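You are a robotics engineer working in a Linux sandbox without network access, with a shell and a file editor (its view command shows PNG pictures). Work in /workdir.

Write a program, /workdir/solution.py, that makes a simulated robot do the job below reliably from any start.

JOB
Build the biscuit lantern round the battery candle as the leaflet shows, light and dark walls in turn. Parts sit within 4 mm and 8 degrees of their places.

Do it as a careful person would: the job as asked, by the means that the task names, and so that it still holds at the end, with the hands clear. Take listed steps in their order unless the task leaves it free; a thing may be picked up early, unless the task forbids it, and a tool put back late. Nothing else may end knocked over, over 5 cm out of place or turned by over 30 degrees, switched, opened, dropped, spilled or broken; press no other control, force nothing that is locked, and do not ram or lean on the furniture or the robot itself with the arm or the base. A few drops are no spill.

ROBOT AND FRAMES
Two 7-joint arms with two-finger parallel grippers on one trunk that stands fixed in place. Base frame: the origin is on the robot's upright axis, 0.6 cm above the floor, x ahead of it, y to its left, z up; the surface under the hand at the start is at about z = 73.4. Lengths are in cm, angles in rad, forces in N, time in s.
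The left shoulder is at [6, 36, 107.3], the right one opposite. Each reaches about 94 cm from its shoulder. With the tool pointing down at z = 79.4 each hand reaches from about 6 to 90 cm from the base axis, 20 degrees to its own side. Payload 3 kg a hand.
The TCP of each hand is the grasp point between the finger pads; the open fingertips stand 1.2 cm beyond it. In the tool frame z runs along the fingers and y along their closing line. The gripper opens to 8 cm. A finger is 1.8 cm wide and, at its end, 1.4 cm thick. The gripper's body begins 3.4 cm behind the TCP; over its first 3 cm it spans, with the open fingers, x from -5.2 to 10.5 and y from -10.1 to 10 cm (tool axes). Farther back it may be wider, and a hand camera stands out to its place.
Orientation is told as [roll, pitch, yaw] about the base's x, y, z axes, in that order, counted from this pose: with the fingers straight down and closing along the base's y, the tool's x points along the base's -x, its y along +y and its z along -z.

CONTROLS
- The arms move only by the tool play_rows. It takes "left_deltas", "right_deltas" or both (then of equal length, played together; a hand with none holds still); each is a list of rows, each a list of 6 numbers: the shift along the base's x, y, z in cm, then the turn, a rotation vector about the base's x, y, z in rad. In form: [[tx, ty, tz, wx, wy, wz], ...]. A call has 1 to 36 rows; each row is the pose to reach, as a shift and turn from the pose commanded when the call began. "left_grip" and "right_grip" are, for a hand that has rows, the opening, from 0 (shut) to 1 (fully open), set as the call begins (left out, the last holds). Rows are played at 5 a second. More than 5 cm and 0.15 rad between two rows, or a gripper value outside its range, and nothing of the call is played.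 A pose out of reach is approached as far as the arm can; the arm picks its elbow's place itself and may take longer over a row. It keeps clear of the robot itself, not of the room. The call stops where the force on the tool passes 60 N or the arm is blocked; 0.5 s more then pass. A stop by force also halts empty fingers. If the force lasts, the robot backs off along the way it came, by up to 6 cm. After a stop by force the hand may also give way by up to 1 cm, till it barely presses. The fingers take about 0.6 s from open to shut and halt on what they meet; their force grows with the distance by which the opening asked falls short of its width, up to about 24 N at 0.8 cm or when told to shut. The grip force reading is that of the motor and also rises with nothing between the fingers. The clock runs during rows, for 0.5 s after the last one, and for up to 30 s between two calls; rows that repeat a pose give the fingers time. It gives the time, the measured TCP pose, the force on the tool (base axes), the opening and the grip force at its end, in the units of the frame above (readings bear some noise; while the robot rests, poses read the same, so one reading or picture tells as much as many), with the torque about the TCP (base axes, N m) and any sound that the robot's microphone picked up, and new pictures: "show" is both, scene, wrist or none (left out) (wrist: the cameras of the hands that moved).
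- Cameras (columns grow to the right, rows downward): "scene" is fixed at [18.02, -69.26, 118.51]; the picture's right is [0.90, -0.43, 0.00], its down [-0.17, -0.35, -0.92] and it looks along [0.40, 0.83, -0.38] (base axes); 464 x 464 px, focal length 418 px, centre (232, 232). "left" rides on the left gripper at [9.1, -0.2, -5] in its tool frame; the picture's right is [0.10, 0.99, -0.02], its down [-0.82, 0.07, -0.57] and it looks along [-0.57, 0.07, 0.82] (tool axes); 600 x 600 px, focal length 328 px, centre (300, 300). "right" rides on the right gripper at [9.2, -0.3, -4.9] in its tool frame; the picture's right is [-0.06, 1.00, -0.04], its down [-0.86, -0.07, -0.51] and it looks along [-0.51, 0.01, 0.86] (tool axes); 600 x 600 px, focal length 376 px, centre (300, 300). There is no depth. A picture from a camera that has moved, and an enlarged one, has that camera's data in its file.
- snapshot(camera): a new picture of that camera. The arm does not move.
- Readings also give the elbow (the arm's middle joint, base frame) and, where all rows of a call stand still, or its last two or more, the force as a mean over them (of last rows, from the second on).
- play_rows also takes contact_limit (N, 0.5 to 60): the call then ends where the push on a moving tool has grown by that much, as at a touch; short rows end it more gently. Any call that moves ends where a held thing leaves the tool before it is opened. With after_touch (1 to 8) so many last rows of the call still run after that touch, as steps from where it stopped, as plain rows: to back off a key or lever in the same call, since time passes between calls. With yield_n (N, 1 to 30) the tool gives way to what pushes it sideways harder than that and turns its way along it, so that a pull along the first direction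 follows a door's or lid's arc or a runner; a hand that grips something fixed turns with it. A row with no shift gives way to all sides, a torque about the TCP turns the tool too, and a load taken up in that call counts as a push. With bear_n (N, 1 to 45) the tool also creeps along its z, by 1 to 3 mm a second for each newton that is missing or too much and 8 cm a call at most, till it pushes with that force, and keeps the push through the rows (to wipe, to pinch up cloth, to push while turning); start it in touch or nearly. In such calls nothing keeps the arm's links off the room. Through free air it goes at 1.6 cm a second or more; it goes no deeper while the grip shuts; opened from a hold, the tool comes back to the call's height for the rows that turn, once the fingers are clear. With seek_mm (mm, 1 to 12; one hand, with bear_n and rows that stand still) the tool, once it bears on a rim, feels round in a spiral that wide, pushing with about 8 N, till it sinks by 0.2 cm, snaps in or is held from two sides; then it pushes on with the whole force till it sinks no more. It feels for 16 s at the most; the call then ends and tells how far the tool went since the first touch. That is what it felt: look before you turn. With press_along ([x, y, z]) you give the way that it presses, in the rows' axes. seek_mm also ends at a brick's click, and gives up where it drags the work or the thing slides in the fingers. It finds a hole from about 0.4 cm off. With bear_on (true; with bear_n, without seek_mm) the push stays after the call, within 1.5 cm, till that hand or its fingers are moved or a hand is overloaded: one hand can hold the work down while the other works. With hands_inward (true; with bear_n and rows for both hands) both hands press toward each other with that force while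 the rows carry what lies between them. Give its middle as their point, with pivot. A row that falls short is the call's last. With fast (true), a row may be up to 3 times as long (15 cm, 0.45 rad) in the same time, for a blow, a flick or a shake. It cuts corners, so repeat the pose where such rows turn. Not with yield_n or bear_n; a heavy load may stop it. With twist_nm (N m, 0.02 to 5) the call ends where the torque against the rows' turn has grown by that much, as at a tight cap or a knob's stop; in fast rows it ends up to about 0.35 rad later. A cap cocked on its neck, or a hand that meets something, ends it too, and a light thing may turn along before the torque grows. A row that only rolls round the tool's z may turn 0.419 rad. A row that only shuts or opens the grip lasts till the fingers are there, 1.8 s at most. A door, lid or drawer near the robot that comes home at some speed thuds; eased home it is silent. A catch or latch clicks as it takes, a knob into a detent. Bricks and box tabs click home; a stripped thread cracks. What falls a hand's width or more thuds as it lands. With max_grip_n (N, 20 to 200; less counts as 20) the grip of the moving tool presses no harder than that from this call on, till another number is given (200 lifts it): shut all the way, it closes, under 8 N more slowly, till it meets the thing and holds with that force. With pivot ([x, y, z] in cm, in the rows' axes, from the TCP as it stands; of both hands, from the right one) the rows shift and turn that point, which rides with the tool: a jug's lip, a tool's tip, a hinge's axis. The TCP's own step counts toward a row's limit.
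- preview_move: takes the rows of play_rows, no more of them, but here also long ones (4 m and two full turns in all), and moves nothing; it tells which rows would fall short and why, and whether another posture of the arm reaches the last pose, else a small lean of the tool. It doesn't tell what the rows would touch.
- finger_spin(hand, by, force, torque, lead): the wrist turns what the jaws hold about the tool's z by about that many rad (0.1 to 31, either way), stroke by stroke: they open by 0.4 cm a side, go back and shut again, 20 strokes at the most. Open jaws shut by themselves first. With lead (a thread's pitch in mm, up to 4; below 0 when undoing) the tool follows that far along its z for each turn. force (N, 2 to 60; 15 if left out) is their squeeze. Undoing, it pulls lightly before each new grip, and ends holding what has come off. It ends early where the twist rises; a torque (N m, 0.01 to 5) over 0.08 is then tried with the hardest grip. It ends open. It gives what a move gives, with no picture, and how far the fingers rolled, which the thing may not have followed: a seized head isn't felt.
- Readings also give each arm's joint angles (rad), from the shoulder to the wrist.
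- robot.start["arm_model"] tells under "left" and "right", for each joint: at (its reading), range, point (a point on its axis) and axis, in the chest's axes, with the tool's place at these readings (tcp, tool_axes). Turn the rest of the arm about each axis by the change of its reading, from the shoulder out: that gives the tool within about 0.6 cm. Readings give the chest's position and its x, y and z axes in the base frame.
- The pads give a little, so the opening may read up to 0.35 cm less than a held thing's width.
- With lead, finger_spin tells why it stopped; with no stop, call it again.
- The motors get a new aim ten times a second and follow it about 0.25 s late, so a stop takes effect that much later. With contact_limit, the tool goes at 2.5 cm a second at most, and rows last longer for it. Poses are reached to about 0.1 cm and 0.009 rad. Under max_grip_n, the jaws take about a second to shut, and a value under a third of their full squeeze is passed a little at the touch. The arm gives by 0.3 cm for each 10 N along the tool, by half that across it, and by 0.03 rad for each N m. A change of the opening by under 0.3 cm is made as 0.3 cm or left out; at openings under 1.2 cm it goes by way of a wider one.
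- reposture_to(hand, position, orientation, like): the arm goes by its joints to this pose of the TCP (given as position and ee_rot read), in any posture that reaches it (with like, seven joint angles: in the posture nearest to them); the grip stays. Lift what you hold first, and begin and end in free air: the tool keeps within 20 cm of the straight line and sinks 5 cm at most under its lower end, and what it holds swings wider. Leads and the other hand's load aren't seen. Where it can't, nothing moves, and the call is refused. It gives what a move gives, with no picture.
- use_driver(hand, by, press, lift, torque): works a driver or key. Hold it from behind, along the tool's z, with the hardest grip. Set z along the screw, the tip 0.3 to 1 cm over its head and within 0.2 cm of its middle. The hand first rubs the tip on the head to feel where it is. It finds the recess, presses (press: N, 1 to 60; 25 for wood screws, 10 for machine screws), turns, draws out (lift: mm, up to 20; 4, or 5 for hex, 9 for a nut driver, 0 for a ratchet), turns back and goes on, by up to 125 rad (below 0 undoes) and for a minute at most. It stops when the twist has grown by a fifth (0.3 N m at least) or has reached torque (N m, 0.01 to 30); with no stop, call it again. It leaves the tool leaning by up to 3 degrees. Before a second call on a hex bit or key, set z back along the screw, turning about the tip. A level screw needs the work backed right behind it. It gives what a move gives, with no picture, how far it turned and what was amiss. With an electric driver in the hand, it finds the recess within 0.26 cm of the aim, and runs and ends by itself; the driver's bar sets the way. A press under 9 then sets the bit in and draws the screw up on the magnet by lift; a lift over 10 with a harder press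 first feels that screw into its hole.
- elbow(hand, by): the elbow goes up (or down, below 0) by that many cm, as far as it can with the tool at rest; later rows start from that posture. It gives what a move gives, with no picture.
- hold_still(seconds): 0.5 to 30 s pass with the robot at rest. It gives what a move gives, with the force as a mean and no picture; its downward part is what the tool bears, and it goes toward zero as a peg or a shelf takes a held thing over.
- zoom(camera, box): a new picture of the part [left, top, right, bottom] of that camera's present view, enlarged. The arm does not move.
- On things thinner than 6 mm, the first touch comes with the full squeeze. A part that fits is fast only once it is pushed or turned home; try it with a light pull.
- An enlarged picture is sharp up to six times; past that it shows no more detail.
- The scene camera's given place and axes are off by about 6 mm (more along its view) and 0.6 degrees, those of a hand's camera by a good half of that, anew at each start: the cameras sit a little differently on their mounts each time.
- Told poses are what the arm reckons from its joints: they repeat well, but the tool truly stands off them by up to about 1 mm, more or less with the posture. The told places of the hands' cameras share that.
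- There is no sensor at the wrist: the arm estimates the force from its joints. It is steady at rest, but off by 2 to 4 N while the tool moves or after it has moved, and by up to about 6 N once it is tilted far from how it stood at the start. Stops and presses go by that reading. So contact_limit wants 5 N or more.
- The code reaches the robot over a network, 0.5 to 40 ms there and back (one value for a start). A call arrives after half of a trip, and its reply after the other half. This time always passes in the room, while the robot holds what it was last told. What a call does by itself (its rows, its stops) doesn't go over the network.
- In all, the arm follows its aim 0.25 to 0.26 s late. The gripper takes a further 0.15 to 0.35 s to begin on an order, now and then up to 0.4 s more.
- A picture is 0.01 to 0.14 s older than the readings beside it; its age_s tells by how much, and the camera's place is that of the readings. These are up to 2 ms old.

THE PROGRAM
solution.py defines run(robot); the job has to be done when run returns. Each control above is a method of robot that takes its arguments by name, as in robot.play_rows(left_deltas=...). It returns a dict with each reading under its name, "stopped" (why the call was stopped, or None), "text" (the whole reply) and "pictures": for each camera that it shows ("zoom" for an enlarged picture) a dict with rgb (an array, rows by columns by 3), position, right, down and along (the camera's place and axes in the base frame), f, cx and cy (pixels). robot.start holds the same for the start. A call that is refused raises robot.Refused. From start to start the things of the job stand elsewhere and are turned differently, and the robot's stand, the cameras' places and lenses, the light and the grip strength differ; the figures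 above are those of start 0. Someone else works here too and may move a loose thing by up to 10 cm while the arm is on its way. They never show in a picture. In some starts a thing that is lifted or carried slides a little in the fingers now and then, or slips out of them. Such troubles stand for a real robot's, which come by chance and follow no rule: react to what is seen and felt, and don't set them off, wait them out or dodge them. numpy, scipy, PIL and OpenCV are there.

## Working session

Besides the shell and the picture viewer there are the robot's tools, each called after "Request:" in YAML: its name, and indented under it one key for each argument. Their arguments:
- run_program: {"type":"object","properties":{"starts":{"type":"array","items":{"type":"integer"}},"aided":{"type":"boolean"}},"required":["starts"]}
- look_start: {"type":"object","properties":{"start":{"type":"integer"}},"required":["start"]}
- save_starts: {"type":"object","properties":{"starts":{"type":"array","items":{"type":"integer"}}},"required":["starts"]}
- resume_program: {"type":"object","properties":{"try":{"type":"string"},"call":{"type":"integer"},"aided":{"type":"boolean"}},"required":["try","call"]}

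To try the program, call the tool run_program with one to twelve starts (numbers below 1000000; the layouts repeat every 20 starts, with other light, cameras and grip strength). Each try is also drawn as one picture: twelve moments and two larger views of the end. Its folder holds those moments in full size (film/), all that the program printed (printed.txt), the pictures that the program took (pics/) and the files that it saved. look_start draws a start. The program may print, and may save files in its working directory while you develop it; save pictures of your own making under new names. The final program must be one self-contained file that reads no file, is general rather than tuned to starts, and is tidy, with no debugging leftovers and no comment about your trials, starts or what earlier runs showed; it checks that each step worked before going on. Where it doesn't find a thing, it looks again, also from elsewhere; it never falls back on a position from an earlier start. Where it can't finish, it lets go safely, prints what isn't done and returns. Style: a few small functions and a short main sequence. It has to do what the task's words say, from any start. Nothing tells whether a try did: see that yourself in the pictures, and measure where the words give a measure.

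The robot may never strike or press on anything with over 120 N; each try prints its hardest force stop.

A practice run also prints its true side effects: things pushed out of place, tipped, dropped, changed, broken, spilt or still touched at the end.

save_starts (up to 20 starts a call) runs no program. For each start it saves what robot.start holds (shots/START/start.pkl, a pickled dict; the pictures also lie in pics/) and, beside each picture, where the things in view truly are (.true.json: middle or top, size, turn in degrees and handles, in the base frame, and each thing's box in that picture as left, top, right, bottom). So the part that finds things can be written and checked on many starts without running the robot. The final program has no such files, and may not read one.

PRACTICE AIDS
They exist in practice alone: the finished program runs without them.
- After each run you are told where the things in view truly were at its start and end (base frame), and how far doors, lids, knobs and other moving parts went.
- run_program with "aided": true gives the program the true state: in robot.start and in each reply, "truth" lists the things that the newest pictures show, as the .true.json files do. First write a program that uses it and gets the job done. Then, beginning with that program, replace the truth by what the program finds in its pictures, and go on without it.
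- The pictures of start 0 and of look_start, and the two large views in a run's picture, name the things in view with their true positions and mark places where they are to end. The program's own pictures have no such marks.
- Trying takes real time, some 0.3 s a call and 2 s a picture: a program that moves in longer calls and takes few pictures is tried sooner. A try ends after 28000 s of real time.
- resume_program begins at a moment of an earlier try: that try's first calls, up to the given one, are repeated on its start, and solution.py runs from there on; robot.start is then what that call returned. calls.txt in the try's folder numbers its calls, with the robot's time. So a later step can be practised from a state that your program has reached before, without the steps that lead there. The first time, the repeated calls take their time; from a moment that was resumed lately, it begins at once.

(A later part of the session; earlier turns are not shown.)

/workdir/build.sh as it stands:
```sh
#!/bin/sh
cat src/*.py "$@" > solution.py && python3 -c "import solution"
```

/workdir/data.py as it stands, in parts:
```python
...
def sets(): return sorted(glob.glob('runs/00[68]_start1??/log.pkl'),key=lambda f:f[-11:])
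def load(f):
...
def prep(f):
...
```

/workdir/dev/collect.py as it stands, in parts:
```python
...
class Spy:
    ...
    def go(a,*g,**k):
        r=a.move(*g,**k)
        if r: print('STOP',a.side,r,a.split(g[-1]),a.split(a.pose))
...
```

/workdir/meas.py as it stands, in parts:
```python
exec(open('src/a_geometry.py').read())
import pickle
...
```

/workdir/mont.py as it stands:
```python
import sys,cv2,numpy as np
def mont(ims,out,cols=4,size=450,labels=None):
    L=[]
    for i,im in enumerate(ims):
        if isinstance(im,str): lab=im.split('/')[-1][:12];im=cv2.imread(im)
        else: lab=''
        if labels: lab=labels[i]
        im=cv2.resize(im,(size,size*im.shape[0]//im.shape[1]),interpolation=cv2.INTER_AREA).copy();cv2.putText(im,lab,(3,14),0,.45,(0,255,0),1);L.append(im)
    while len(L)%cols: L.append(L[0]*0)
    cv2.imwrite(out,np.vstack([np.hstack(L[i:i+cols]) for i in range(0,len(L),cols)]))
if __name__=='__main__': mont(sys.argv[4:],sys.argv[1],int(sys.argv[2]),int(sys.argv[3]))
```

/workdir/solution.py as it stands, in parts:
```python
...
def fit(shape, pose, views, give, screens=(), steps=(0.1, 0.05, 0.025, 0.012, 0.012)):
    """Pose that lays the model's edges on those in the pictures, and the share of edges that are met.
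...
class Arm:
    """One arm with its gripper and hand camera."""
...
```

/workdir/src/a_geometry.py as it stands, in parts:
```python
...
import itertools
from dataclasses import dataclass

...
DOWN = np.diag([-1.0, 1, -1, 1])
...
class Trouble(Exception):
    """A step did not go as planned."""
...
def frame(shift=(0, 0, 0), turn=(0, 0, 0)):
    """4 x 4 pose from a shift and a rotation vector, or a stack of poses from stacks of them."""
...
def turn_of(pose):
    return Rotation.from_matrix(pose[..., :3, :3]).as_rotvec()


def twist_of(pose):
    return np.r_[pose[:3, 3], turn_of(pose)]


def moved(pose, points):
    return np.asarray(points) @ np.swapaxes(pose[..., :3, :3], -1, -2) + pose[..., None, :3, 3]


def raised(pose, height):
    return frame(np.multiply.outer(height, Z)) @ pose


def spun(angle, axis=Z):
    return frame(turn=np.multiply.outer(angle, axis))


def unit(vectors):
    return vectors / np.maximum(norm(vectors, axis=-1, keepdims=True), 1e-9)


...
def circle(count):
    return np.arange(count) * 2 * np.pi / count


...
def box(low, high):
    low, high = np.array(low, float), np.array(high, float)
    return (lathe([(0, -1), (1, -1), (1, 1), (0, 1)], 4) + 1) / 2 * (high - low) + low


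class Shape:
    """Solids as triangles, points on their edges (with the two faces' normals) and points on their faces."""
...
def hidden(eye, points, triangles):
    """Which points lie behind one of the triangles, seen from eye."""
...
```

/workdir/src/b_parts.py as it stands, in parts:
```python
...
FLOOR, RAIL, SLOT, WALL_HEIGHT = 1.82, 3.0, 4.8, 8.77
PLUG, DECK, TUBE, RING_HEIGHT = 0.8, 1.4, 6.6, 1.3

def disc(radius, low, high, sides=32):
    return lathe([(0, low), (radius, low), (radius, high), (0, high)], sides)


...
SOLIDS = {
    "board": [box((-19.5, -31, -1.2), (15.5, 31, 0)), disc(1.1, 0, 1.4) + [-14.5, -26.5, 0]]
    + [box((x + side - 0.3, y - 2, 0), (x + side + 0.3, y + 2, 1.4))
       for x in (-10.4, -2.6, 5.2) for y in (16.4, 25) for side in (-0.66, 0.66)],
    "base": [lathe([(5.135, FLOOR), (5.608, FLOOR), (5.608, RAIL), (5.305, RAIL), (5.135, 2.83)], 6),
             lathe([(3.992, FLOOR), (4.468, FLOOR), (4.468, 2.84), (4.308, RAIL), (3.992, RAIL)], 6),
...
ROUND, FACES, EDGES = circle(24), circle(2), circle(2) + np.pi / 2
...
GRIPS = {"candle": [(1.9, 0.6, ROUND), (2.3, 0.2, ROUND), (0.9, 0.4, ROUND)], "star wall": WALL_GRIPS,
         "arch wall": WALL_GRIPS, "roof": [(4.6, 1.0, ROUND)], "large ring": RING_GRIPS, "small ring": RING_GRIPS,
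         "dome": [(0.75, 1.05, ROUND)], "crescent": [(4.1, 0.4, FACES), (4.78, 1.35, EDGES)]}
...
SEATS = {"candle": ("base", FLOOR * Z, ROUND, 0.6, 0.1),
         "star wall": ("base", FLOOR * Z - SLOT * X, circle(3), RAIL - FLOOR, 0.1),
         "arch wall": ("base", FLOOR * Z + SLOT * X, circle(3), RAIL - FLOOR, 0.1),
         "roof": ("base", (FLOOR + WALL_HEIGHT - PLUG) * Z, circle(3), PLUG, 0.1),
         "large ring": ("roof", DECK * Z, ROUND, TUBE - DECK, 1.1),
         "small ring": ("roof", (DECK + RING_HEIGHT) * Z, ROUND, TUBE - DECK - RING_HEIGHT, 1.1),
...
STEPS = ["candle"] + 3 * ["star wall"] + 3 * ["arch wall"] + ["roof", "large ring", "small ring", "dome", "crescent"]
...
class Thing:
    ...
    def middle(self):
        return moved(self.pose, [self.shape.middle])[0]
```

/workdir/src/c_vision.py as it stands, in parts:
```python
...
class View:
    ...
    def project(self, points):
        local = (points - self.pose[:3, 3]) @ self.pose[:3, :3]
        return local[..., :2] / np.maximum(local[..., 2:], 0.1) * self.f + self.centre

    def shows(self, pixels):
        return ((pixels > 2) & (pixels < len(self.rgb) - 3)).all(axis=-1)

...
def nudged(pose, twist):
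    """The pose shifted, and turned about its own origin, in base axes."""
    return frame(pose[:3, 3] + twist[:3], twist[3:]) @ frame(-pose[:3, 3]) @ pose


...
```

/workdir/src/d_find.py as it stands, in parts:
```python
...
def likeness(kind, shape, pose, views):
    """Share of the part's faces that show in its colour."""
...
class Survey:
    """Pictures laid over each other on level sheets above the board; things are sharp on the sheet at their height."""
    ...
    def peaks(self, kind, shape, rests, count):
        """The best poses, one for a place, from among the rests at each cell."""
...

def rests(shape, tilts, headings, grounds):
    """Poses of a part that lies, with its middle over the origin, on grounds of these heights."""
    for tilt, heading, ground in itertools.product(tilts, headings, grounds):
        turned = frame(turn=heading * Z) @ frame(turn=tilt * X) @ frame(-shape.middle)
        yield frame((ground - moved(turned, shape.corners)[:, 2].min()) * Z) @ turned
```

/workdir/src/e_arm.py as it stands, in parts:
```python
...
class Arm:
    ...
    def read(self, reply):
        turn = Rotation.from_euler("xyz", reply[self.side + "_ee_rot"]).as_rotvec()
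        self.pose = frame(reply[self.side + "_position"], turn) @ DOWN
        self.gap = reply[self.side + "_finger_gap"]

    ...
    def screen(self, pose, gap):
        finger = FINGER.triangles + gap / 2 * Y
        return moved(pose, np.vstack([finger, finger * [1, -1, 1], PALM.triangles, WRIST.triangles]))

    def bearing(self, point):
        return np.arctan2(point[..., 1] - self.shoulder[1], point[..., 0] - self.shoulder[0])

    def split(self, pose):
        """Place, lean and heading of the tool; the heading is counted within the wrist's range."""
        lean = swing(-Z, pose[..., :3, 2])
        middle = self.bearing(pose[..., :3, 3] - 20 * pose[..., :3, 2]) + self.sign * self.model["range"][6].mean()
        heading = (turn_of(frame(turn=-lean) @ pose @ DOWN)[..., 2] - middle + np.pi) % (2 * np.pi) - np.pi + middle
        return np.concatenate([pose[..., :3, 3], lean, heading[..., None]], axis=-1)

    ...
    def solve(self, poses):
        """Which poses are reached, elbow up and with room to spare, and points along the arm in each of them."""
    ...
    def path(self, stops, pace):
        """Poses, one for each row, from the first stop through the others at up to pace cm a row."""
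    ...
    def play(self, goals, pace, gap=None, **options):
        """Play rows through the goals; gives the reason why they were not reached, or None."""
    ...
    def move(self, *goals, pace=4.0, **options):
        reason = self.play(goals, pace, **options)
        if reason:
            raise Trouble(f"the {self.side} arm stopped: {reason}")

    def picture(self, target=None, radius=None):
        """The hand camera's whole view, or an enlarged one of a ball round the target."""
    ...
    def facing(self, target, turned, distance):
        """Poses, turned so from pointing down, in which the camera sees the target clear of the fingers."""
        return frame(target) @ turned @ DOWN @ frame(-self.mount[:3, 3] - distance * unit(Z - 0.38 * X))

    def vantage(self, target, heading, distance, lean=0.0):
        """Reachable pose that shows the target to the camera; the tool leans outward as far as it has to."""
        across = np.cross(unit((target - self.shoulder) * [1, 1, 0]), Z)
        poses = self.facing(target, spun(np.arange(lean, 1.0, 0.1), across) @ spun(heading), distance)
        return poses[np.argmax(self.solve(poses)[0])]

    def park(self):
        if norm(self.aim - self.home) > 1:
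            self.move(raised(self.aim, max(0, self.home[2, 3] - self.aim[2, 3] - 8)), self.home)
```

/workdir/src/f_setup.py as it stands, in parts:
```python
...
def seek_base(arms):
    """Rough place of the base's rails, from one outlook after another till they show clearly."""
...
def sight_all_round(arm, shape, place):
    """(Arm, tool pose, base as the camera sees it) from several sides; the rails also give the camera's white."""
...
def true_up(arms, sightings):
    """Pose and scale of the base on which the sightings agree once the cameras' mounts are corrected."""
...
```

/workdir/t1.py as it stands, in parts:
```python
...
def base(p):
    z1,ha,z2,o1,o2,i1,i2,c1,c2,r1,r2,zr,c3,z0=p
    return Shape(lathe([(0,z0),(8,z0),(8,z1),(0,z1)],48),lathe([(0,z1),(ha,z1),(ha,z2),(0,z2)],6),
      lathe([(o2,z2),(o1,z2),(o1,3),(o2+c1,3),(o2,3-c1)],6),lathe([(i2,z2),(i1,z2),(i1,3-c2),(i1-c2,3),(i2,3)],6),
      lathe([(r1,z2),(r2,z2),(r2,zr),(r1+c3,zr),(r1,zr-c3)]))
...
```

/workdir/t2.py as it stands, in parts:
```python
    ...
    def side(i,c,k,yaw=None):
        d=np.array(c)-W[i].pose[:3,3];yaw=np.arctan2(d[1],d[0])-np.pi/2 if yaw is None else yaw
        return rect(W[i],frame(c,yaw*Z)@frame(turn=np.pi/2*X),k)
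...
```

```bash
cd /workdir && python3 - <<'E'
s=open('src/b_parts.py').read()
a=s.index('    "board"');b=s.index('    "base": [')
s=s[:a]+'''    "holders": [box((x + side - 0.3, y - 2, 0), (x + side + 0.3, y + 2, 1.4))
                for x in (-10.4, -2.6, 5.2) for y in (16.4, 25) for side in (-0.66, 0.66)]
    + [disc(1.1, 0, 1.4, 12) + [-14.5, -26.5, 0]],
'''+s[b:]
s=s.replace("PLUG, DECK,","BOARD_MIDDLE, BOARD_HALF, BOARD_THICKNESS = np.array([-2, 0]), np.array([17.5, 31]), 1.2\nPLUG, DECK,",1)
open('src/b_parts.py','w').write(s)
s=open('src/d_find.py').read()
s=s[:s.index('def rests')]+'''def rests(kind, shape, table, fallen):
    """Ways in which a part stands or leans on the board's edge, or else lies, with its middle over the origin."""
    if kind == "base":
        ways = [(0, circle(12) / 6, [0])]
    elif kind == "roof":
        ways = [(0.2, circle(24), [table, 0])] if fallen else [(0, circle(12) / 6, [0])]
    elif GRIPS[kind][0][2] is FACES:
        ways = [(np.pi / 2, circle(36), [table, 0, 0.8, 1.5])] if fallen else [(0, circle(24) / 2, [0])]
    elif fallen:
        ways = [(tilt, circle(12), [table, 0, 1.6]) for tilt in (0.3, 0.7, np.pi / 2, 1.9, 2.4)]
        ways += [(tilt, [0], np.arange(table, 3.5, 0.4)) for tilt in (0, np.pi)]
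    else:
        ways = [(0, [0], [table, 0]), (0.3, circle(4), [table]), (0.6, circle(4), [table])]
    turned = [(spun(heading) @ spun(tilt, X) @ frame(-shape.middle), ground)
              for tilt, headings, grounds in ways for heading in headings for ground in grounds]
    return [raised(pose, ground - moved(pose, shape.corners)[:, 2].min()) for pose, ground in turned]
'''
open('src/d_find.py','w').write(s)
E
cat > src/g_bench.py <<'E'


# ---------------------------------------------------------------- what stands where

STILL, SLIDING = np.diag([0.1, 0.1, 0.04, 0.01, 0.01, 0.03]), np.diag([0.2, 0.2, 0.02, 0.001, 0.001, 0.03])
LEANING = np.diag([0.25, 0.25, 0.15, 0.1, 0.1, 0.08])


class Bench:
    """The two arms, the board, and the parts that lie loose or are built in."""

    def __init__(self, arms):
        place, shape = seek_base(arms), Shape(*SOLIDS["base"])
        self.board, self.scale = true_up(arms, [seen for arm in arms[::-1] for seen in sight_all_round(arm, shape, place)])
        self.shapes = {kind: Shape(*[solid * self.scale for solid in solids]) for kind, solids in SOLIDS.items()}
        self.holders, self.base = (Thing(kind, self.shapes[kind], self.board) for kind in ("holders", "base"))
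        self.arms, self.built, self.loose, self.surveys = arms, [self.base], [], 0

    def without(self, *things):
        return [thing for thing in [self.holders] + self.built + self.loose if thing not in things]

    def refit(self, thing, views, give, tries=1):
        """Put the thing's model where the views show it; gives how well they do, or 0 if they do not."""
        screens = [moved(near.pose, near.shape.triangles) for near in self.without(thing)
                   if norm(near.middle - thing.middle) < near.shape.radius + 9]
        rng, quality = np.random.default_rng(0), -1
        for spread in [0] + [1.5] * (tries - 1):
            found = fit(thing.shape, nudged(thing.pose, give @ rng.normal(0, spread, 6)), views, give, screens)
            if found[1] > quality + 0.02:
                pose, quality = found
            if quality > 0.7:
                break
        colour = likeness(thing.kind, thing.shape, pose, views)
        if quality < 0.42 or colour < 0.1:
            return 0
        change = pose @ inv(thing.pose)
        for rider in self.built[self.built.index(thing):] if thing in self.built else [thing]:
            rider.pose = change @ rider.pose
        return quality * colour ** 0.3

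    def survey(self):
        """Look over the whole board with both cameras, each time from other places, and find the loose parts."""
        views, turn = [], 0.45 * np.sin(2.0 * self.surveys)
        self.surveys += 1
        for arm in sorted(self.arms, key=lambda arm: -norm(arm.aim - arm.home)):
            arm.other.park()
            for x, y, heading in (-4, 3, 0), (-10, 22, 0), (-12, 20, -1.57), (8, 18, -1.57):
                arm.play([arm.vantage(moved(self.board, [[x, y * arm.sign, 0]])[0], (heading + turn) * arm.sign, 37)] * 2, pace=4)
                views.append(arm.picture())
        self.detect(views)

    def detect(self, views):
        sheets, found, self.loose = Survey(views, self.board), [], []
        for fallen in False, True:
            for kind in dict.fromkeys(self.missing()):
                shape = self.shapes[kind]
                poses = rests(kind, shape, -BOARD_THICKNESS * self.scale, fallen)
                for _, pose in sheets.peaks(kind, shape, poses, 4 * STEPS.count(kind)):
                    part = Thing(kind, shape, pose)
                    near = sorted(views, key=lambda view: norm(view.pose[:3, 3] - part.middle) - 99 * view.shows(view.project(part.middle)))
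                    standing = pose[2, 2] > 0.999 and not fallen and shape.radius > 3.2
                    found.append((self.refit(part, near[:4], SLIDING * 1.5 if standing else LEANING), part))
            self.loose = []
            for merit, part in sorted(found, key=lambda entry: -entry[0]):
                if merit > 0.4 and part.kind in self.missing() and not any(overlap(part, thing) for thing in self.without()):
                    self.loose.append(part)

    def missing(self):
        return list((Counter(STEPS) - Counter(thing.kind for thing in self.without())).elements())


def overlap(part, thing):
    """Whether much of the part lies inside the thing."""
    points, skin = moved(inv(thing.pose) @ part.pose, part.shape.points[::10]), thing.shape.skin
    distance, nearest = cKDTree(skin[:, :3]).query(points)
    return np.mean((distance < 1) & (np.sum((points - skin[nearest, :3]) * skin[nearest, 3:6], axis=1) < 0.3 * distance - 0.15)) > 0.08 \
        or norm(part.middle - thing.middle) < 0.5


class Relief:
    """Height of the bench at each place: as it is, and widened by a margin and by what may stand beyond the board."""
    CELL, HALF = 0.2, 300

    def __init__(self, bench, things):
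        self.board = bench.board
        self.places = (np.indices((2 * self.HALF,) * 2).transpose(1, 2, 0) - self.HALF) * self.CELL
        beyond = abs(self.places - BOARD_MIDDLE * bench.scale) - BOARD_HALF * bench.scale
        self.outside = beyond.max(axis=2)
        ground = np.where(self.outside < 0.2, 0, -BOARD_THICKNESS * bench.scale)
        tops = np.full(ground.shape, -9.0)
        for thing in things:
            np.maximum.at(tops, *self.cells(moved(thing.pose, thing.shape.points)))
        leaflet = np.minimum((beyond[..., 0] - 2) * 1.4, 27) - 99 * (self.places[..., 0] < 0)
        wares = np.where(beyond[..., 1] > 2.5, 8.5, -9)
        self.near = np.maximum(ground + 0.1, ndimage.maximum_filter(tops, 3) + 0.2)
        self.wide = np.max([ground, ndimage.maximum_filter(tops, 11) + 0.6, leaflet, wares], axis=0)

    def cells(self, points):
        x, y, z = np.moveaxis(moved(inv(self.board), points), -1, 0)
        return tuple(np.clip(a / self.CELL + self.HALF + 0.5, 0, 2 * self.HALF - 1).astype(int) for a in (x, y)), z

    def rise(self, poses, points):
        """How far the points have to rise, in each pose, to be well clear of everything."""
        cells, height = self.cells(moved(poses, points))
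        return (self.wide[cells] - height).max(axis=-1)

    def strain(self, poses, points):
        """How far the points have to rise, in each pose, to be just clear, and how awkward the pose is then."""
        cells, height = self.cells(moved(poses, points))
        rise = (self.near[cells] - height).max(axis=1, initial=0)
        crowding = np.clip(self.wide[cells] - height - rise[:, None], 0, 1).mean(axis=1)
        return rise, 0.5 * rise + 3 * np.sqrt(crowding) + 1.2 * np.arccos(np.clip(-poses[:, 2, 2], -1, 1))

    def free_spots(self):
        """Poses, in the board's frame, at the most open places on it."""
        room = np.minimum(ndimage.distance_transform_edt(self.near < 0.5) * self.CELL, 2 - self.outside)
        order = np.argsort(-(room * (room == ndimage.maximum_filter(room, 25))).ravel())[:3]
        return np.vstack([frame([*place, 0]) @ spun(circle(12)) for place in self.places.reshape(-1, 2)[order]])
E
cat > src/h_plan.py <<'E'


# ---------------------------------------------------------------- planning

PITCHES = np.radians([0, 10, -10, 20, -20, 28, -28, 36, -36, 45, -45, 55, -55])
OPENING, LETTING_GO = 1.0, 0.6


@dataclass
class Site:
    """Where a part is to go: poses on the thing that bears it, how deep it goes in, how far it may slide home."""
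    bearer: Thing
    seats: np.ndarray
    depth: float = 0.0
    slide: float = 0.1


def site_for(bench, kind):
    bearer, offset, headings, depth, slide = SEATS[kind]
    bearer = next(thing for thing in bench.built if thing.kind == bearer)
    seats = spun(headings) @ frame(offset * bench.scale)
    if headings is not ROUND:
        seats = np.vstack([seats, seats @ spun(np.pi)])
    taken = [inv(bearer.pose) @ thing.pose for thing in bench.built if thing.kind == kind]
    free = [all(norm((seat - pose)[:3, 3]) > 2 for pose in taken) for seat in seats]
    return Site(bearer, seats[free], depth * bench.scale, slide)


def width_of(part, tool):
    return np.ptp(moved(inv(tool) @ part.pose, part.shape.corners if part.kind != "roof" else
                        part.shape.corners[part.shape.corners[:, 2] > 2 * DECK])[:, 1])


def best_ending(arm, relief, site, holds, costs, width):
    """(Cost, index of the hold, seat) of the easiest way to bring a part so held to one of the site's seats."""
    ends = site.bearer.pose @ site.seats[:, None] @ inv(holds)
    rise, cost = np.swapaxes([relief.strain(tools, arm.points(width + LETTING_GO)) for tools in ends], 0, 1)
    cost = cost + costs + 0.08 * abs(arm.split(ends)[..., 6] - arm.bearing(ends[..., :3, 3]))
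    options = np.argwhere((rise <= site.slide) & (ends[..., 2, 2] < -0.35))
    options = options[np.argsort(cost[tuple(options.T)])]
    for first in range(0, len(options), 200):
        batch = options[first:first + 200]
        for seat, hold in batch[arm.solve(ends[tuple(batch.T)])[0]]:
            return cost[seat, hold], hold, site.seats[seat]
    return np.inf, None, None


def plan(bench, part, site, ignored=()):
    """(Cost, arm, tool pose for the grip, seat) of the easiest way to take the part to the site, or None."""
    relief, routes = Relief(bench, bench.without(part, *ignored)), []
    for arm, (height, slack, headings) in itertools.product(bench.arms, GRIPS[part.kind]):
        tools = part.pose @ frame(height * bench.scale * Z) @ spun(headings)[:, None] @ DOWN @ spun(PITCHES, Y)
        tools = tools[(tools[..., 2, 2] < -0.5) & (abs(tools[..., 2, 1]) < 0.25)]
        if len(tools) == 0 or arm.sign * part.middle[1] < -22:
            continue
        width = width_of(part, tools[0])
        rise, costs = relief.strain(tools, arm.points(width + OPENING))
        tools = raised(tools, rise)
        costs += 0.08 * abs(arm.split(tools)[:, 6] - arm.bearing(part.middle)) - 0.01 * arm.sign * part.middle[1]
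        costs += abs(tools[:, 2, 1]) + 2 * (headings is EDGES)
        free = (rise <= slack) & arm.solve(tools)[0]
        if free.any():
            cost, index, seat = best_ending(arm, relief, site, inv(tools[free]) @ part.pose, costs[free], width)
            routes += [(cost, arm, tools[free][index], seat)] * (index is not None)
    return min(routes, key=lambda route: route[0], default=None)


def blocker(bench, part, site):
    """One of the fewest loose neighbours without which the part could be taken to the site, or None."""
    near = [other for other in bench.loose if 0 < norm(other.middle - part.middle) < 14]
    near.sort(key=lambda other: norm(other.middle - part.middle))
    for count in 1, 2, 3:
        for others in itertools.combinations(near[:5], count):
            if plan(bench, part, site, others):
                return others[0]
    return None


def outlook(bench, arm, part, end, hold):
    """Pose from which the other arm, well clear of this one, best sees the part on its way into the seat."""
    watcher, pose = arm.other, raised(end, 2) @ hold
    target, points = moved(pose, [part.shape.middle])[0], moved(pose, part.shape.edges[::8, 0])
    headings = watcher.sign * np.radians(np.arange(-95, 40, 15))
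    turned = (spun(headings)[:, None] @ spun([-0.45, -0.7], Y)).reshape(-1, 4, 4)
    poses = np.vstack([watcher.facing(target, turned, distance) for distance in (36, 43, 50, 58)] + [[watcher.home]])
    reached, limbs = watcher.solve(poses)
    worker = arm.solve(arm.path([arm.aim, raised(end, 12), end], 4))[1].reshape(-1, 3)
    apart = cKDTree(worker).query(np.concatenate([limbs, (2 * limbs + limbs[-1]) / 3], axis=1))[0].min(axis=1)
    screens = np.vstack([arm.screen(end, width_of(part, part.pose @ inv(hold))) + 2 * Z]
                        + [moved(thing.pose, thing.shape.triangles) for thing in bench.without(part) if "wall" in thing.kind])
    eyes, own = (poses @ watcher.mount)[:, :3, 3], unit((end @ arm.mount)[:3, 3] - target)
    worth = np.array([np.mean(~hidden(eye, points, screens)) for eye in eyes]) + 0.05
    worth *= (0.3 + norm(np.cross(unit(eyes - target), own), axis=1)) / np.sqrt(norm(eyes - target, axis=1))
    worth *= reached & (apart > 19) & (poses[:, 2, 3] > bench.board[2, 3] + 22)
    return poses[np.argmax(worth[:-1])] if worth[:-1].any() else watcher.home
E
cat > src/i_job.py <<'E'


# ---------------------------------------------------------------- handling

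def travel(bench, arm, goal, gap=None):
    """Take the hand, and what it holds, over everything on the bench to above the goal."""
    points = arm.points(max(arm.gap, gap or 0))
    if arm.held:
        points = np.vstack([points, moved(arm.hold, arm.held.shape.points[::3])])
    way = arm.path([arm.aim, arm.aim, goal], 1.5)
    height = np.max(way[:, 2, 3] + Relief(bench, bench.without(arm.held)).rise(way, points)) + 1.5
    start, end = (raised(pose, max(0, height - pose[2, 3])) for pose in (arm.aim, goal))
    arm.move(start, start, start, end, end, pace=3, gap=gap)


def inspect(bench, part):
    """Views of the part from close by and two sides, to which its model is fitted."""
    arm = min(bench.arms, key=lambda arm: norm(arm.shoulder - part.middle))
    arm.other.park()
    views = []
    for heading in -1.5, 0:
        goal = arm.vantage(part.middle, arm.bearing(part.middle) + arm.sign * heading, 26)
        travel(bench, arm, goal, gap=8)
        views.append(arm.picture(part.middle, part.shape.radius + 2))
    if not bench.refit(part, views, LEANING, tries=6):
        raise Trouble(f"the {part.kind} is not where it was seen")
    return views


def pick(bench, arm, part, tool, views):
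    """Check from just above that the part is still there, take it and lift it."""
    hold, width = inv(tool) @ part.pose, width_of(part, tool)
    above = moved(part.pose, part.shape.corners)[:, 2].max() + 2.5 - tool[2, 3]
    arm.move(raised(tool, above), raised(tool, above), pace=1.5)
    view = arm.picture()
    if not bench.refit(Thing(part.kind, part.shape, part.pose), [view], STILL, clear_of=part) \
            or not bench.refit(part, views + [view], STILL):
        raise Trouble(f"the {part.kind} has moved")
    tool = frame((part.pose @ inv(hold) - tool)[:3, 3] * [1, 1, 0]) @ tool
    arm.move(tool, tool, pace=0.5, contact_limit=12)
    arm.move(tool, pace=1, gap=0)
    arm.move(tool, pace=1)
    if not -0.45 < arm.gap - width < 0.25:
        arm.move(tool, gap=max(arm.gap, width) + OPENING)
        raise Trouble(f"the grip on the {part.kind} failed")
    arm.held, arm.hold = part, inv(arm.pose) @ part.pose
    arm.move(raised(tool, 2.5), pace=0.6)


def locate(bench, arm, site):
    """See with both cameras how the part lies in the fingers and where its bearer stands."""
    part = arm.held
    mouth = site.bearer.pose[:3, 3] if site.depth else part.middle
    radius = norm(part.middle - mouth) / 2 + 7
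    views = [arm.picture(), arm.other.picture((part.middle + mouth) / 2, radius)]
    if site.depth:
        bench.refit(site.bearer, views, SLIDING if site.bearer is bench.base else STILL, tries=4)
    axes, lever = arm.pose[:3, :3], part.pose[:3, 3] - arm.pose[:3, 3]
    give = np.block([[axes, np.cross(axes.T, lever).T], [0 * axes, axes]]) * [0.25, 0.06, 0.3, 0.015, 0.06, 0.015]
    if not bench.refit(part, views, give, tries=12):
        raise Trouble(f"the {part.kind} does not show in the fingers")
    arm.hold = inv(arm.pose) @ part.pose


def place(bench, arm, site, seat):
    """Line the held part up over the seat, lower it till it bears, and let go."""
    def tool(height):
        return raised(site.bearer.pose @ seat @ inv(arm.hold), height)

    part = arm.held
    travel(bench, arm, tool(site.depth + 1))
    locate(bench, arm, site)
    for _ in range(4):
        arm.move(tool((arm.pose - tool(0))[2, 3]), tool(site.depth + 0.8), tool(site.depth + 0.8), pace=1)
        locate(bench, arm, site)
        short = Relief(bench, bench.without(part)).strain(tool(0)[None], arm.points(arm.gap + LETTING_GO))[0][0]
        arm.move(tool(site.depth + 0.35), pace=0.3)
        arm.play([tool(short - 0.1)], pace=0.2, contact_limit=8)
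        if (arm.pose - tool(short))[2, 3] < 0.25:
            return let_go(arm)
        arm.move(raised(arm.aim, (tool(site.depth + 0.8) - arm.aim)[2, 3]), pace=0.5)
    raise Trouble(f"the {part.kind} does not go into its seat")


def let_go(arm):
    part, arm.held = arm.held, None
    arm.move(arm.aim, gap=arm.gap + LETTING_GO + 0.1)
    above = moved(part.pose, part.shape.corners)[:, 2].max() + 2.5 - arm.aim[2, 3]
    arm.move(arm.aim, raised(arm.aim, above), raised(arm.aim, above), pace=0.6)


def seated(bench, arm, part, site, seat):
    """Whether the cameras show the part, let go, in its seat."""
    views = [arm.picture(), arm.other.picture(part.middle, 9)]
    if site.depth:
        bench.refit(site.bearer, views, SLIDING if site.bearer is bench.base else STILL)
    part.pose = site.bearer.pose @ seat
    if not bench.refit(part, views, 1.5 * STILL, tries=4):
        return False
    miss = twist_of(inv(site.bearer.pose @ seat) @ part.pose)
    return norm(miss[:3]) < 0.35 and norm(miss[3:]) < 0.12


def transfer(bench, part, site):
    """Take the part to the site; where there is no room or reach for that, first set it or a neighbour aside."""
    views = inspect(bench, part)
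    route = plan(bench, part, site)
    if route is None:
        aside = Site(bench.holders, Relief(bench, bench.without()).free_spots())
        first = blocker(bench, part, site) or (part if site.depth else None)
        if first is None:
            raise Trouble(f"the {part.kind} cannot be gripped where it is")
        transfer(bench, first, aside)
        return False
    _, arm, tool, seat = route
    arm.other.park()
    travel(bench, arm, tool, gap=width_of(part, tool) + OPENING)
    hold = inv(tool) @ part.pose
    arm.other.move(outlook(bench, arm, part, raised(site.bearer.pose @ seat @ inv(hold), site.depth), hold), gap=8)
    pick(bench, arm, part, tool, views)
    place(bench, arm, site, seat)
    if not seated(bench, arm, part, site, seat):
        raise Trouble(f"the {part.kind} does not sit right")
    travel(bench, arm, arm.aim)
    return True


def stand_back(bench):
    """Set down what a hand still holds and lift both hands clear."""
    for arm in bench.arms:
        if arm.held and arm.gap > 0.3:
            relief = Relief(bench, bench.without(arm.held))
            site = Site(bench.holders, relief.free_spots(), slide=1.0)
            seat = best_ending(arm, relief, site, arm.hold[None], 0, arm.gap)[2]
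            goal = bench.board @ seat @ inv(arm.hold)
            travel(bench, arm, goal)
            arm.play([goal], pace=0.4, contact_limit=8)
            let_go(arm)
        arm.held = None
        travel(bench, arm, arm.aim)


def add(bench, kind):
    """Build one part of this kind in, looking afresh and trying again after any trouble."""
    trouble = None
    for _ in range(8):
        try:
            if trouble or all(part.kind != kind for part in bench.loose):
                bench.survey()
            trouble = None
            parts = [part for part in bench.loose if part.kind == kind]
            if not parts:
                raise Trouble(f"no {kind} was found")
            part = min(parts, key=lambda part: norm(part.middle - bench.base.middle))
            if transfer(bench, part, site_for(bench, kind)):
                bench.loose.remove(part)
                return bench.built.append(part)
        except Trouble as error:
            trouble = error
            print(f"Trouble: {error}")
            stand_back(bench)
    raise trouble or Trouble(f"no room could be made for the {kind}")


def run(robot):
    left, right = arms = [Arm(robot, "left"), Arm(robot, "right")]
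    left.other, right.other = right, left
    steps = list(STEPS)
    try:
        bench = Bench(arms)
        while steps:
            add(bench, steps[0])
            steps.pop(0)
        print("The lantern is built.")
    except (Trouble, robot.Refused) as error:
        print(f"Not done: {', '.join(steps)} ({error})")
    for arm in arms:
        arm.park()
E
python3 - <<'E'
s=open('src/a_geometry.py').read()
s=s.replace("from dataclasses","from collections import Counter\nfrom dataclasses")
open('src/a_geometry.py','w').write(s)
s=open('src/i_job.py').read()
s=s.replace('''    if not bench.refit(Thing(part.kind, part.shape, part.pose), [view], STILL, clear_of=part) \\
            or not bench.refit(part, views + [view], STILL):''','''    if not bench.refit(part, [view], STILL) or not bench.refit(part, views + [view], STILL):''')
open('src/i_job.py','w').write(s)
E
cat > dev/log.py <<'E'


# ======== development harness
import pickle,time,traceback
np.set_printoptions(precision=2,suppress=True,linewidth=200)
_o=[None];_T=[0];_n=[0];_R=[];_V=[];_last=[None];_np=[0]
def L(*a): print(f'{_T[0]:6.1f} c{_n[0]}',*a,file=_o[0],flush=True)
def tw(T): x=twist_of(T);return '['+' '.join(f'{v:.2f}' for v in x[:3])+' | '+' '.join(f'{v:.1f}' for v in np.degrees(x[3:]))+']'
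class Spy:
    def __init__(s,r): s.r=r;s.start=r.start;s.Refused=r.Refused
    def __getattr__(s,n):
        def f(**k):
            d=getattr(s.r,n)(**k);_n[0]+=1;_T[0]=d.get('time_s',_T[0])
            if 'time_s' in d: _last[0]=d
            snd=[l for l in d['text'].split('\n') if 'sound' in l.lower() or 'thud' in l.lower()]
            if snd: L('SOUND',snd)
            return d
        return f
def wrap(owner,name,after=None,before=None):
    get=(lambda:owner[name]) if isinstance(owner,dict) else (lambda:getattr(owner,name));f=get()
    def g(*a,**k):
        b=before(*a,**k) if before else None
        r=f(*a,**k)
        if after: after(r,b,*a,**k)
        return r
    if isinstance(owner,dict): owner[name]=g
    else: setattr(owner,name,g)
G=globals();_fits=[]
def _pic(v,b,arm,*a):
    v.id=len(_V);_V.append(dict(call=_n[0],side=arm.side,pose=v.pose,f=v.f,cx=v.centre[0]+.5,cy=v.centre[1]+.5,white=v.white,screens=[s.astype(np.float32) for s in v.screens],jpg=cv2.imencode('.jpg',v.rgb[...,::-1].astype(np.uint8),[1,97,cv2.IMWRITE_JPEG_SAMPLING_FACTOR,cv2.IMWRITE_JPEG_SAMPLING_FACTOR_444])[1]))
wrap(Arm,'picture',_pic)
wrap(G,'fit',lambda r,b,*a,**k:_fits.append(r))
wrap(G,'likeness',lambda r,b,kind,shape,pose,*a:_fits.append((pose,r)))
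def _rb(bench,t,*a,**k): _fits.clear();return t.pose,[(x.kind,x.pose) for x in bench.without(t)]
def _ra(r,b,bench,t,views,give,*a,**k):
    if t not in bench.without(): return
    pose=_fits[-1][0];q=max(f[1] for f in _fits[:-1])
    _R.append(dict(kind=t.kind,before=b[0],after=pose,others=b[1],views=[v.id for v in views],give=give,r=r,q=q))
    d=frame(t.shape.middle);D=np.eye(4);D[:3,:3]=pose[:3,:3]@b[0][:3,:3].T;D[:3,3]=(pose@d-b[0]@d)[:3,3]
    L(f'   fit#{len(_R)-1} {t.kind} q{q:.2f} col{_fits[-1][1]:.2f} n{len(_fits)-1}',tw(D),'' if r else 'FAIL')
wrap(Bench,'refit',_ra,_rb)
def _play(r,b,arm,goals,pace,gap=None,**k):
    if r or k or gap==0: L('  play',arm.side,k,'miss',tw(inv(goals[-1])@arm.pose),'gap',arm.gap,'F',np.array(_last[0][arm.side+'_wrist_force']),r or '')
wrap(Arm,'play',_play)
def _plan(r,b,bench,part,site,*a):
    if not r: return L('plan',part.kind,None,f'{time.process_time()-b:.1f}s')
    c,arm,tool,seat=r;L('plan',part.kind,f'cost {c:.2f}',arm.side,arm.split(tool),arm.split(site.bearer.pose@seat@inv(part.pose)@tool),f'{time.process_time()-b:.1f}s')
wrap(G,'plan',_plan,lambda *a:time.process_time())
def _det(r,b,bench,views):
    _R.append(dict(kind='survey',views=[v.id for v in views],others=[(x.kind,x.pose) for x in bench.without()],built=[(x.kind,x.pose) for x in bench.built]))
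    L(f'survey#{len(_R)-1}',[(p.kind[:5],*p.middle.round(1).tolist(),int(np.degrees(np.arccos(min(1,p.pose[2,2]))))) for p in bench.loose],'MISSING' if bench.missing() else '',bench.missing())
wrap(Bench,'detect',_det)
wrap(G,'locate',lambda r,b,bench,arm,*a,**k:L('  slip',tw(arm.hold@inv(b))),lambda bench,arm,*a,**k:arm.hold)
wrap(G,'seated',lambda r,b,bench,arm,part,site,seat:L('SEATED' if r else 'NOT SEATED',part.kind,tw(inv(site.bearer.pose@seat)@part.pose)))
_B=[]
wrap(Bench,'__init__',lambda r,b,s,*a:(_B.append(s),L('base',tw(s.board),s.scale,[a.white for a in s.arms])))
wrap(Trouble,'__init__',lambda r,b,s,*a:L('TROUBLE',*a))
_run=run
def run(robot):
    _o[0]=open('log.txt','w');t0=time.time()
    try: _run(Spy(robot))
    except Exception: print(traceback.format_exc()[-900:])
    pickle.dump(dict(R=_R,V=_V,s=_B[0].scale if _B else 1,board=_B[0].board if _B else None),open('log.pkl','wb'))
    L('real',time.time()-t0,'cpu',time.process_time())
E
cat > t9.py <<'E'
from data import *
def fake(d):
    b=Bench.__new__(Bench);b.board,b.scale,b.shapes=d['B'],d['s'],d['SH']
    b.holders,b.base=(Thing(k,b.shapes[k],b.board) for k in('holders','base'));b.built=[b.base];b.loose=[]
    class R: start=pickle.load(open('shots/0/start.pkl','rb'))
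    b.arms=[Arm(R,'left'),Arm(R,'right')];b.arms[0].other,b.arms[1].other=b.arms[::-1]
    return b
if __name__=='__main__':
  for f in sets():
    if sys.argv[1:] and f[-11:-8] not in sys.argv: continue
    d=prep(f);V=[l['view'] for l in d['log'] if l['tag']=='survey'];t0=time.time()
    b=fake(d);b.detect(V)
    print(d['name'],b.missing(),' '.join(f"{p.kind[:4]} {min(norm(p.middle-t['centre']) for t in d['parts'] if t['kind']==p.kind):.2f}" for p in b.loose),round(time.time()-t0))
    pickle.dump(dict(B=d['B'],s=d['s'],loose=[(p.kind,p.pose) for p in b.loose]),open(f'v/det{d["name"]}.pkl','wb'))
E
./build.sh dev/log.py; export OMP_NUM_THREADS=1 OPENBLAS_NUM_THREADS=1; (python3 t9.py 100 101 103 104 105 106 107 108 > o1.txt 2>&1 &  python3 t9.py 109 110 111 113 114 115 116 117 118 > o2.txt 2>&1; wait); cat o1.txt o2.txt
```

```text
100 [] roof 0.08 larg 0.12 cand 0.10 star 0.07 star 0.07 star 0.13 dome 0.05 arch 0.12 cres 0.10 arch 0.06 arch 0.05 smal 0.15 8
101 [] smal 0.05 dome 0.09 cand 0.08 larg 0.05 roof 0.12 star 0.07 arch 0.03 star 0.02 arch 0.05 star 0.06 arch 0.01 cres 0.01 8
103 [] cand 0.16 star 0.13 dome 0.13 smal 0.13 larg 0.10 star 0.10 star 0.10 arch 0.11 roof 0.06 arch 0.11 cres 0.11 arch 0.11 8
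104 [] smal 0.03 dome 0.02 cand 0.11 roof 0.11 star 0.12 star 0.12 star 0.15 larg 0.05 arch 0.10 arch 0.14 arch 0.10 cres 0.15 8
105 [] cand 0.13 dome 0.05 roof 0.07 smal 0.10 larg 0.09 cres 0.07 star 0.05 star 0.07 star 0.05 arch 0.05 arch 0.07 arch 0.11 9
106 [] larg 0.12 roof 0.05 smal 0.09 dome 0.12 cand 0.06 star 0.09 arch 0.07 cres 0.05 arch 0.07 star 0.09 star 0.09 arch 0.08 9
107 [] cand 0.23 smal 0.10 dome 0.12 roof 0.17 star 0.09 star 0.11 arch 0.10 star 0.08 arch 0.09 larg 0.06 arch 0.15 cres 0.20 9
108 [] dome 0.11 cand 0.23 larg 0.13 star 0.06 star 0.08 arch 0.09 star 0.11 smal 0.09 arch 0.07 arch 0.08 roof 0.18 cres 0.08 8
109 ['dome'] cand 0.10 smal 0.03 larg 0.06 roof 0.06 star 0.07 arch 0.04 star 0.07 star 0.08 arch 0.07 arch 0.10 cres 0.14 9
110 [] cand 0.22 smal 0.14 star 0.15 dome 0.07 roof 0.01 larg 0.08 star 0.16 arch 0.21 star 0.18 arch 0.12 arch 0.16 cres 0.07 8
111 [] smal 0.10 roof 0.06 star 0.13 cres 0.13 larg 0.07 star 0.12 arch 0.10 cand 0.09 arch 0.06 star 0.06 arch 0.07 dome 0.08 10
113 [] dome 0.12 cand 0.10 smal 0.09 roof 0.09 larg 0.06 star 0.02 star 0.02 star 0.07 cres 0.11 arch 0.03 arch 0.06 arch 0.03 8
114 [] smal 0.08 cand 0.03 dome 0.09 roof 0.06 star 0.02 larg 0.10 cres 0.09 star 0.03 arch 0.03 star 0.02 arch 0.04 arch 0.15 9
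115 [] smal 0.05 roof 0.12 dome 0.09 larg 0.06 cand 0.18 star 0.08 arch 0.07 star 0.05 cres 0.06 arch 0.04 star 0.04 arch 0.07 9
116 [] larg 0.07 smal 0.09 roof 0.09 cand 0.07 star 0.06 star 0.05 arch 0.06 dome 0.04 star 0.07 arch 0.05 arch 0.06 cres 0.10 9
117 [] roof 0.03 smal 0.03 larg 0.08 cand 0.09 cres 0.12 star 0.05 dome 0.13 star 0.02 arch 0.03 star 0.03 arch 0.02 arch 0.03 9
118 [] cand 0.10 roof 0.11 smal 0.06 dome 0.09 larg 0.03 star 0.10 arch 0.02 cres 0.08 arch 0.09 star 0.07 star 0.10 arch 0.06 10
```

```bash
cd /workdir
cat > t11.py <<'E'
from t9 import *
def go(b,part,site,out,depth=0):
    r=plan(b,part,site)
    if r is None:
        aside=Site(b.holders,Relief(b,b.without()).free_spots())
        first=blocker(b,part,site) or (part if site.depth else None)
        if first is None or depth>3: out.append('IMPOSSIBLE '+part.kind);return None
        out.append(f'ASIDE({first.kind} for {part.kind})');return None if go(b,first,aside,out,depth+1) is None else False
    c,arm,tool,seat=r;hold=inv(tool)@part.pose;end=site.bearer.pose@seat@inv(hold)
    arm.aim=raised(tool,10);o=outlook(b,arm,part,raised(end,site.depth),hold)
    ln=lambda T:int(round(np.degrees(np.arccos(min(1,-T[2,2])))))
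    out.append(f"{part.kind[:2]}:{arm.side[0]}{ln(tool)}/{ln(end)}"+('E' if 'wall' in part.kind and width_of(part,tool)>2 else '')+('!W' if norm(o-arm.other.home)<1 else ''))
    part.pose=site.bearer.pose@seat;return True
for f in sorted(glob.glob('v/det*.pkl')):
    if sys.argv[1:] and f[-7:-4] not in sys.argv: continue
    d=pickle.load(open(f,'rb'));d['SH']={k:Shape(*[g*d['s'] for g in v]) for k,v in SOLIDS.items()}
    b=fake(d);b.loose=[Thing(k,b.shapes[k],T) for k,T in d['loose']];out=[];t0=time.time()
    for kind in STEPS:
        for _ in range(5):
            P=[p for p in b.loose if p.kind==kind]
            if not P: break
            p=min(P,key=lambda p:norm(p.middle-b.base.middle));r=go(b,p,site_for(b,kind),out)
            if r is None: p.pose=site_for(b,kind).bearer.pose@site_for(b,kind).seats[0]
            if r is not False: b.loose.remove(p);b.built.append(p);break
    print(f[-7:-4],*out,round(time.time()-t0),flush=True)
E
export OMP_NUM_THREADS=1 OPENBLAS_NUM_THREADS=1; (python3 t11.py 100 101 103 104 105 106 107 108 > o1.txt 2>&1 &  python3 t11.py 109 110 111 113 114 115 116 117 118 > o2.txt 2>&1; wait); cat o1.txt o2.txt
```

```text
Traceback (most recent call last):
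  File "/workdir/t11.py", line 22, in <module>
    p=min(P,key=lambda p:norm(p.middle-b.base.middle));r=go(b,p,site_for(b,kind),out)
                                                         ~~^^^^^^^^^^^^^^^^^^^^^^^^^^
  File "/workdir/t11.py", line 3, in go
    r=plan(b,part,site)
  File "<string>", line 785, in plan
  File "<string>", line 760, in best_ending
  File "<string>", line 435, in split
  File "<string>", line 34, in turn_of
  File "scipy/spatial/transform/_rotation.pyx", line 1128, in scipy.spatial.transform._rotation.Rotation.from_matrix
ValueError: Expected `matrix` to have shape (3, 3) or (N, 3, 3), got (24, 135, 3, 3)
Traceback (most recent call last):
  File "/workdir/t11.py", line 22, in <module>
    p=min(P,key=lambda p:norm(p.middle-b.base.middle));r=go(b,p,site_for(b,kind),out)
                                                         ~~^^^^^^^^^^^^^^^^^^^^^^^^^^
  File "/workdir/t11.py", line 3, in go
    r=plan(b,part,site)
  File "<string>", line 785, in plan
  File "<string>", line 760, in best_ending
  File "<string>", line 435, in split
  File "<string>", line 34, in turn_of
  File "scipy/spatial/transform/_rotation.pyx", line 1128, in scipy.spatial.transform._rotation.Rotation.from_matrix
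ValueError: Expected `matrix` to have shape (3, 3) or (N, 3, 3), got (24, 38, 3, 3)
```

```bash
cd /workdir && sed -i 's/    return Rotation.from_matrix(pose\[..., :3, :3\]).as_rotvec()/    return Rotation.from_matrix(pose[..., :3, :3].reshape(-1, 3, 3)).as_rotvec().reshape(pose.shape[:-2] + (3,))/' src/a_geometry.py; export OMP_NUM_THREADS=1 OPENBLAS_NUM_THREADS=1; (python3 t11.py 100 101 103 104 105 106 107 108 > o1.txt 2>&1 &  python3 t11.py 109 110 111 113 114 115 116 117 118 > o2.txt 2>&1; wait); cat o1.txt o2.txt; ./build.sh dev/log.py
```

```text
100 ca:r1/0 st:l0/0 st:l0/0 st:l0/0 ar:l0/0 ar:l0/0 ar:l0/0 ro:r0/0 la:l1/0 sm:r24/0 do:r8/10 cr:r0/0 4
101 ca:l0/0 st:l0/0 st:l0/0 st:l0/0E ar:l0/0 ar:l0/0 ar:l0/0 ro:r20/20 la:l1/0 sm:l1/0 do:l1/0 cr:l0/0 5
103 ca:l9/10 st:l0/0 st:l0/0 st:l0/0 ar:l0/0 ar:l0/0 ar:l0/0 ro:r0/0 la:l2/0 sm:l0/0 do:l2/0 cr:l0/0 3
104 ASIDE(arch wall for candle) ar:l0/0 ca:l20/20 st:l0/0 st:l0/0 st:l0/0 ar:l0/0 ar:r0/0 ar:l0/0 ro:r0/0 la:r1/0 sm:r1/0 do:l0/0 cr:r1/0 4
105 ca:r1/28 st:l0/0 st:l0/0 st:l0/0 ar:l0/0 ar:l0/0 ar:l0/0 ro:r0/0 la:r5/20 sm:r1/0 do:l1/0 cr:r0/0 4
106 ca:r21/20 st:l0/0 st:l0/0 st:l0/0 ar:l0/0 ar:l0/0 ar:l0/0 ro:r0/0 la:r8/10 sm:r19/10 do:r2/0 cr:r0/0 2
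107 ca:l1/0 st:l0/0 st:l0/0 st:l0/0 ar:l0/0 ar:l0/0 ar:l0/0 ro:r0/0 la:l0/20 sm:l0/0 do:l2/0 cr:r0/0 4
108 ca:l10/10 st:l0/0 st:l0/0 st:l0/0 ar:l0/0 ar:l0/0 ar:l0/0 ro:l10/10 la:l1/0 sm:l0/0 do:l0/0 cr:l0/0 3
109 ca:l1/0 st:l0/0 st:l0/0 st:l0/0 ar:l0/0 ar:l0/0 ar:l0/0 ro:r0/0 la:l1/0 sm:r0/0 cr:r10/10 3
110 ca:l20/20 st:l0/0 st:l0/0 st:l0/0 ar:l0/0 ar:l0/0 ar:l10/10 ro:r0/0 la:r2/0 sm:r0/0 do:r23/10 cr:r0/0 3
111 ca:r1/0 st:l0/0 st:l0/0 st:l0/0 ar:l0/0 ar:l0/0 ar:l0/0 ro:r0/0 la:r6/10 sm:r1/0 do:l2/0 cr:r0/0 3
113 ca:l1/0 st:l0/0 st:l0/0 st:l0/0 ar:l0/0 ar:l0/0 ar:l0/0 ro:r0/0 la:r0/0 sm:r21/10 do:r15/20 cr:r0/0 3
114 ca:l9/10 st:l0/0 st:l0/0 st:l10/10 ar:l0/0 ar:l0/0 ar:l0/0 ro:r10/10 la:l1/0 sm:l1/0 do:l3/0 cr:l0/0 3
115 ASIDE(arch wall for candle) ar:r0/0!W ca:l19/20 st:l0/0 st:l0/0 st:l0/0 ar:l0/0 ar:l0/0 ar:r0/0 ro:r0/0 la:l0/0 sm:r1/0 do:r18/10 cr:r0/0 4
116 ca:l1/0 st:l0/0 st:l0/0 st:l0/0 ar:l0/0 ar:l0/0 ar:l0/0 ro:r10/10 la:l1/0 sm:l1/0 do:r4/28 cr:l0/0 4
117 ca:r2/0 st:l20/20E st:r0/0 st:l10/10E ar:l0/0 ar:r20/20 ASIDE(arch wall for arch wall) ar:l0/0 ar:r10/10 ro:r0/0 ASIDE(large ring for large ring) IMPOSSIBLE large ring sm:r1/0 do:l10/10 cr:r0/0 3
118 ca:r21/10 st:l0/0 st:l0/0 st:l0/0 ar:l0/0 ar:l0/0 ar:l0/0 ro:r0/0 la:r1/0 sm:r17/10 do:r0/0 cr:r0/0 3
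```

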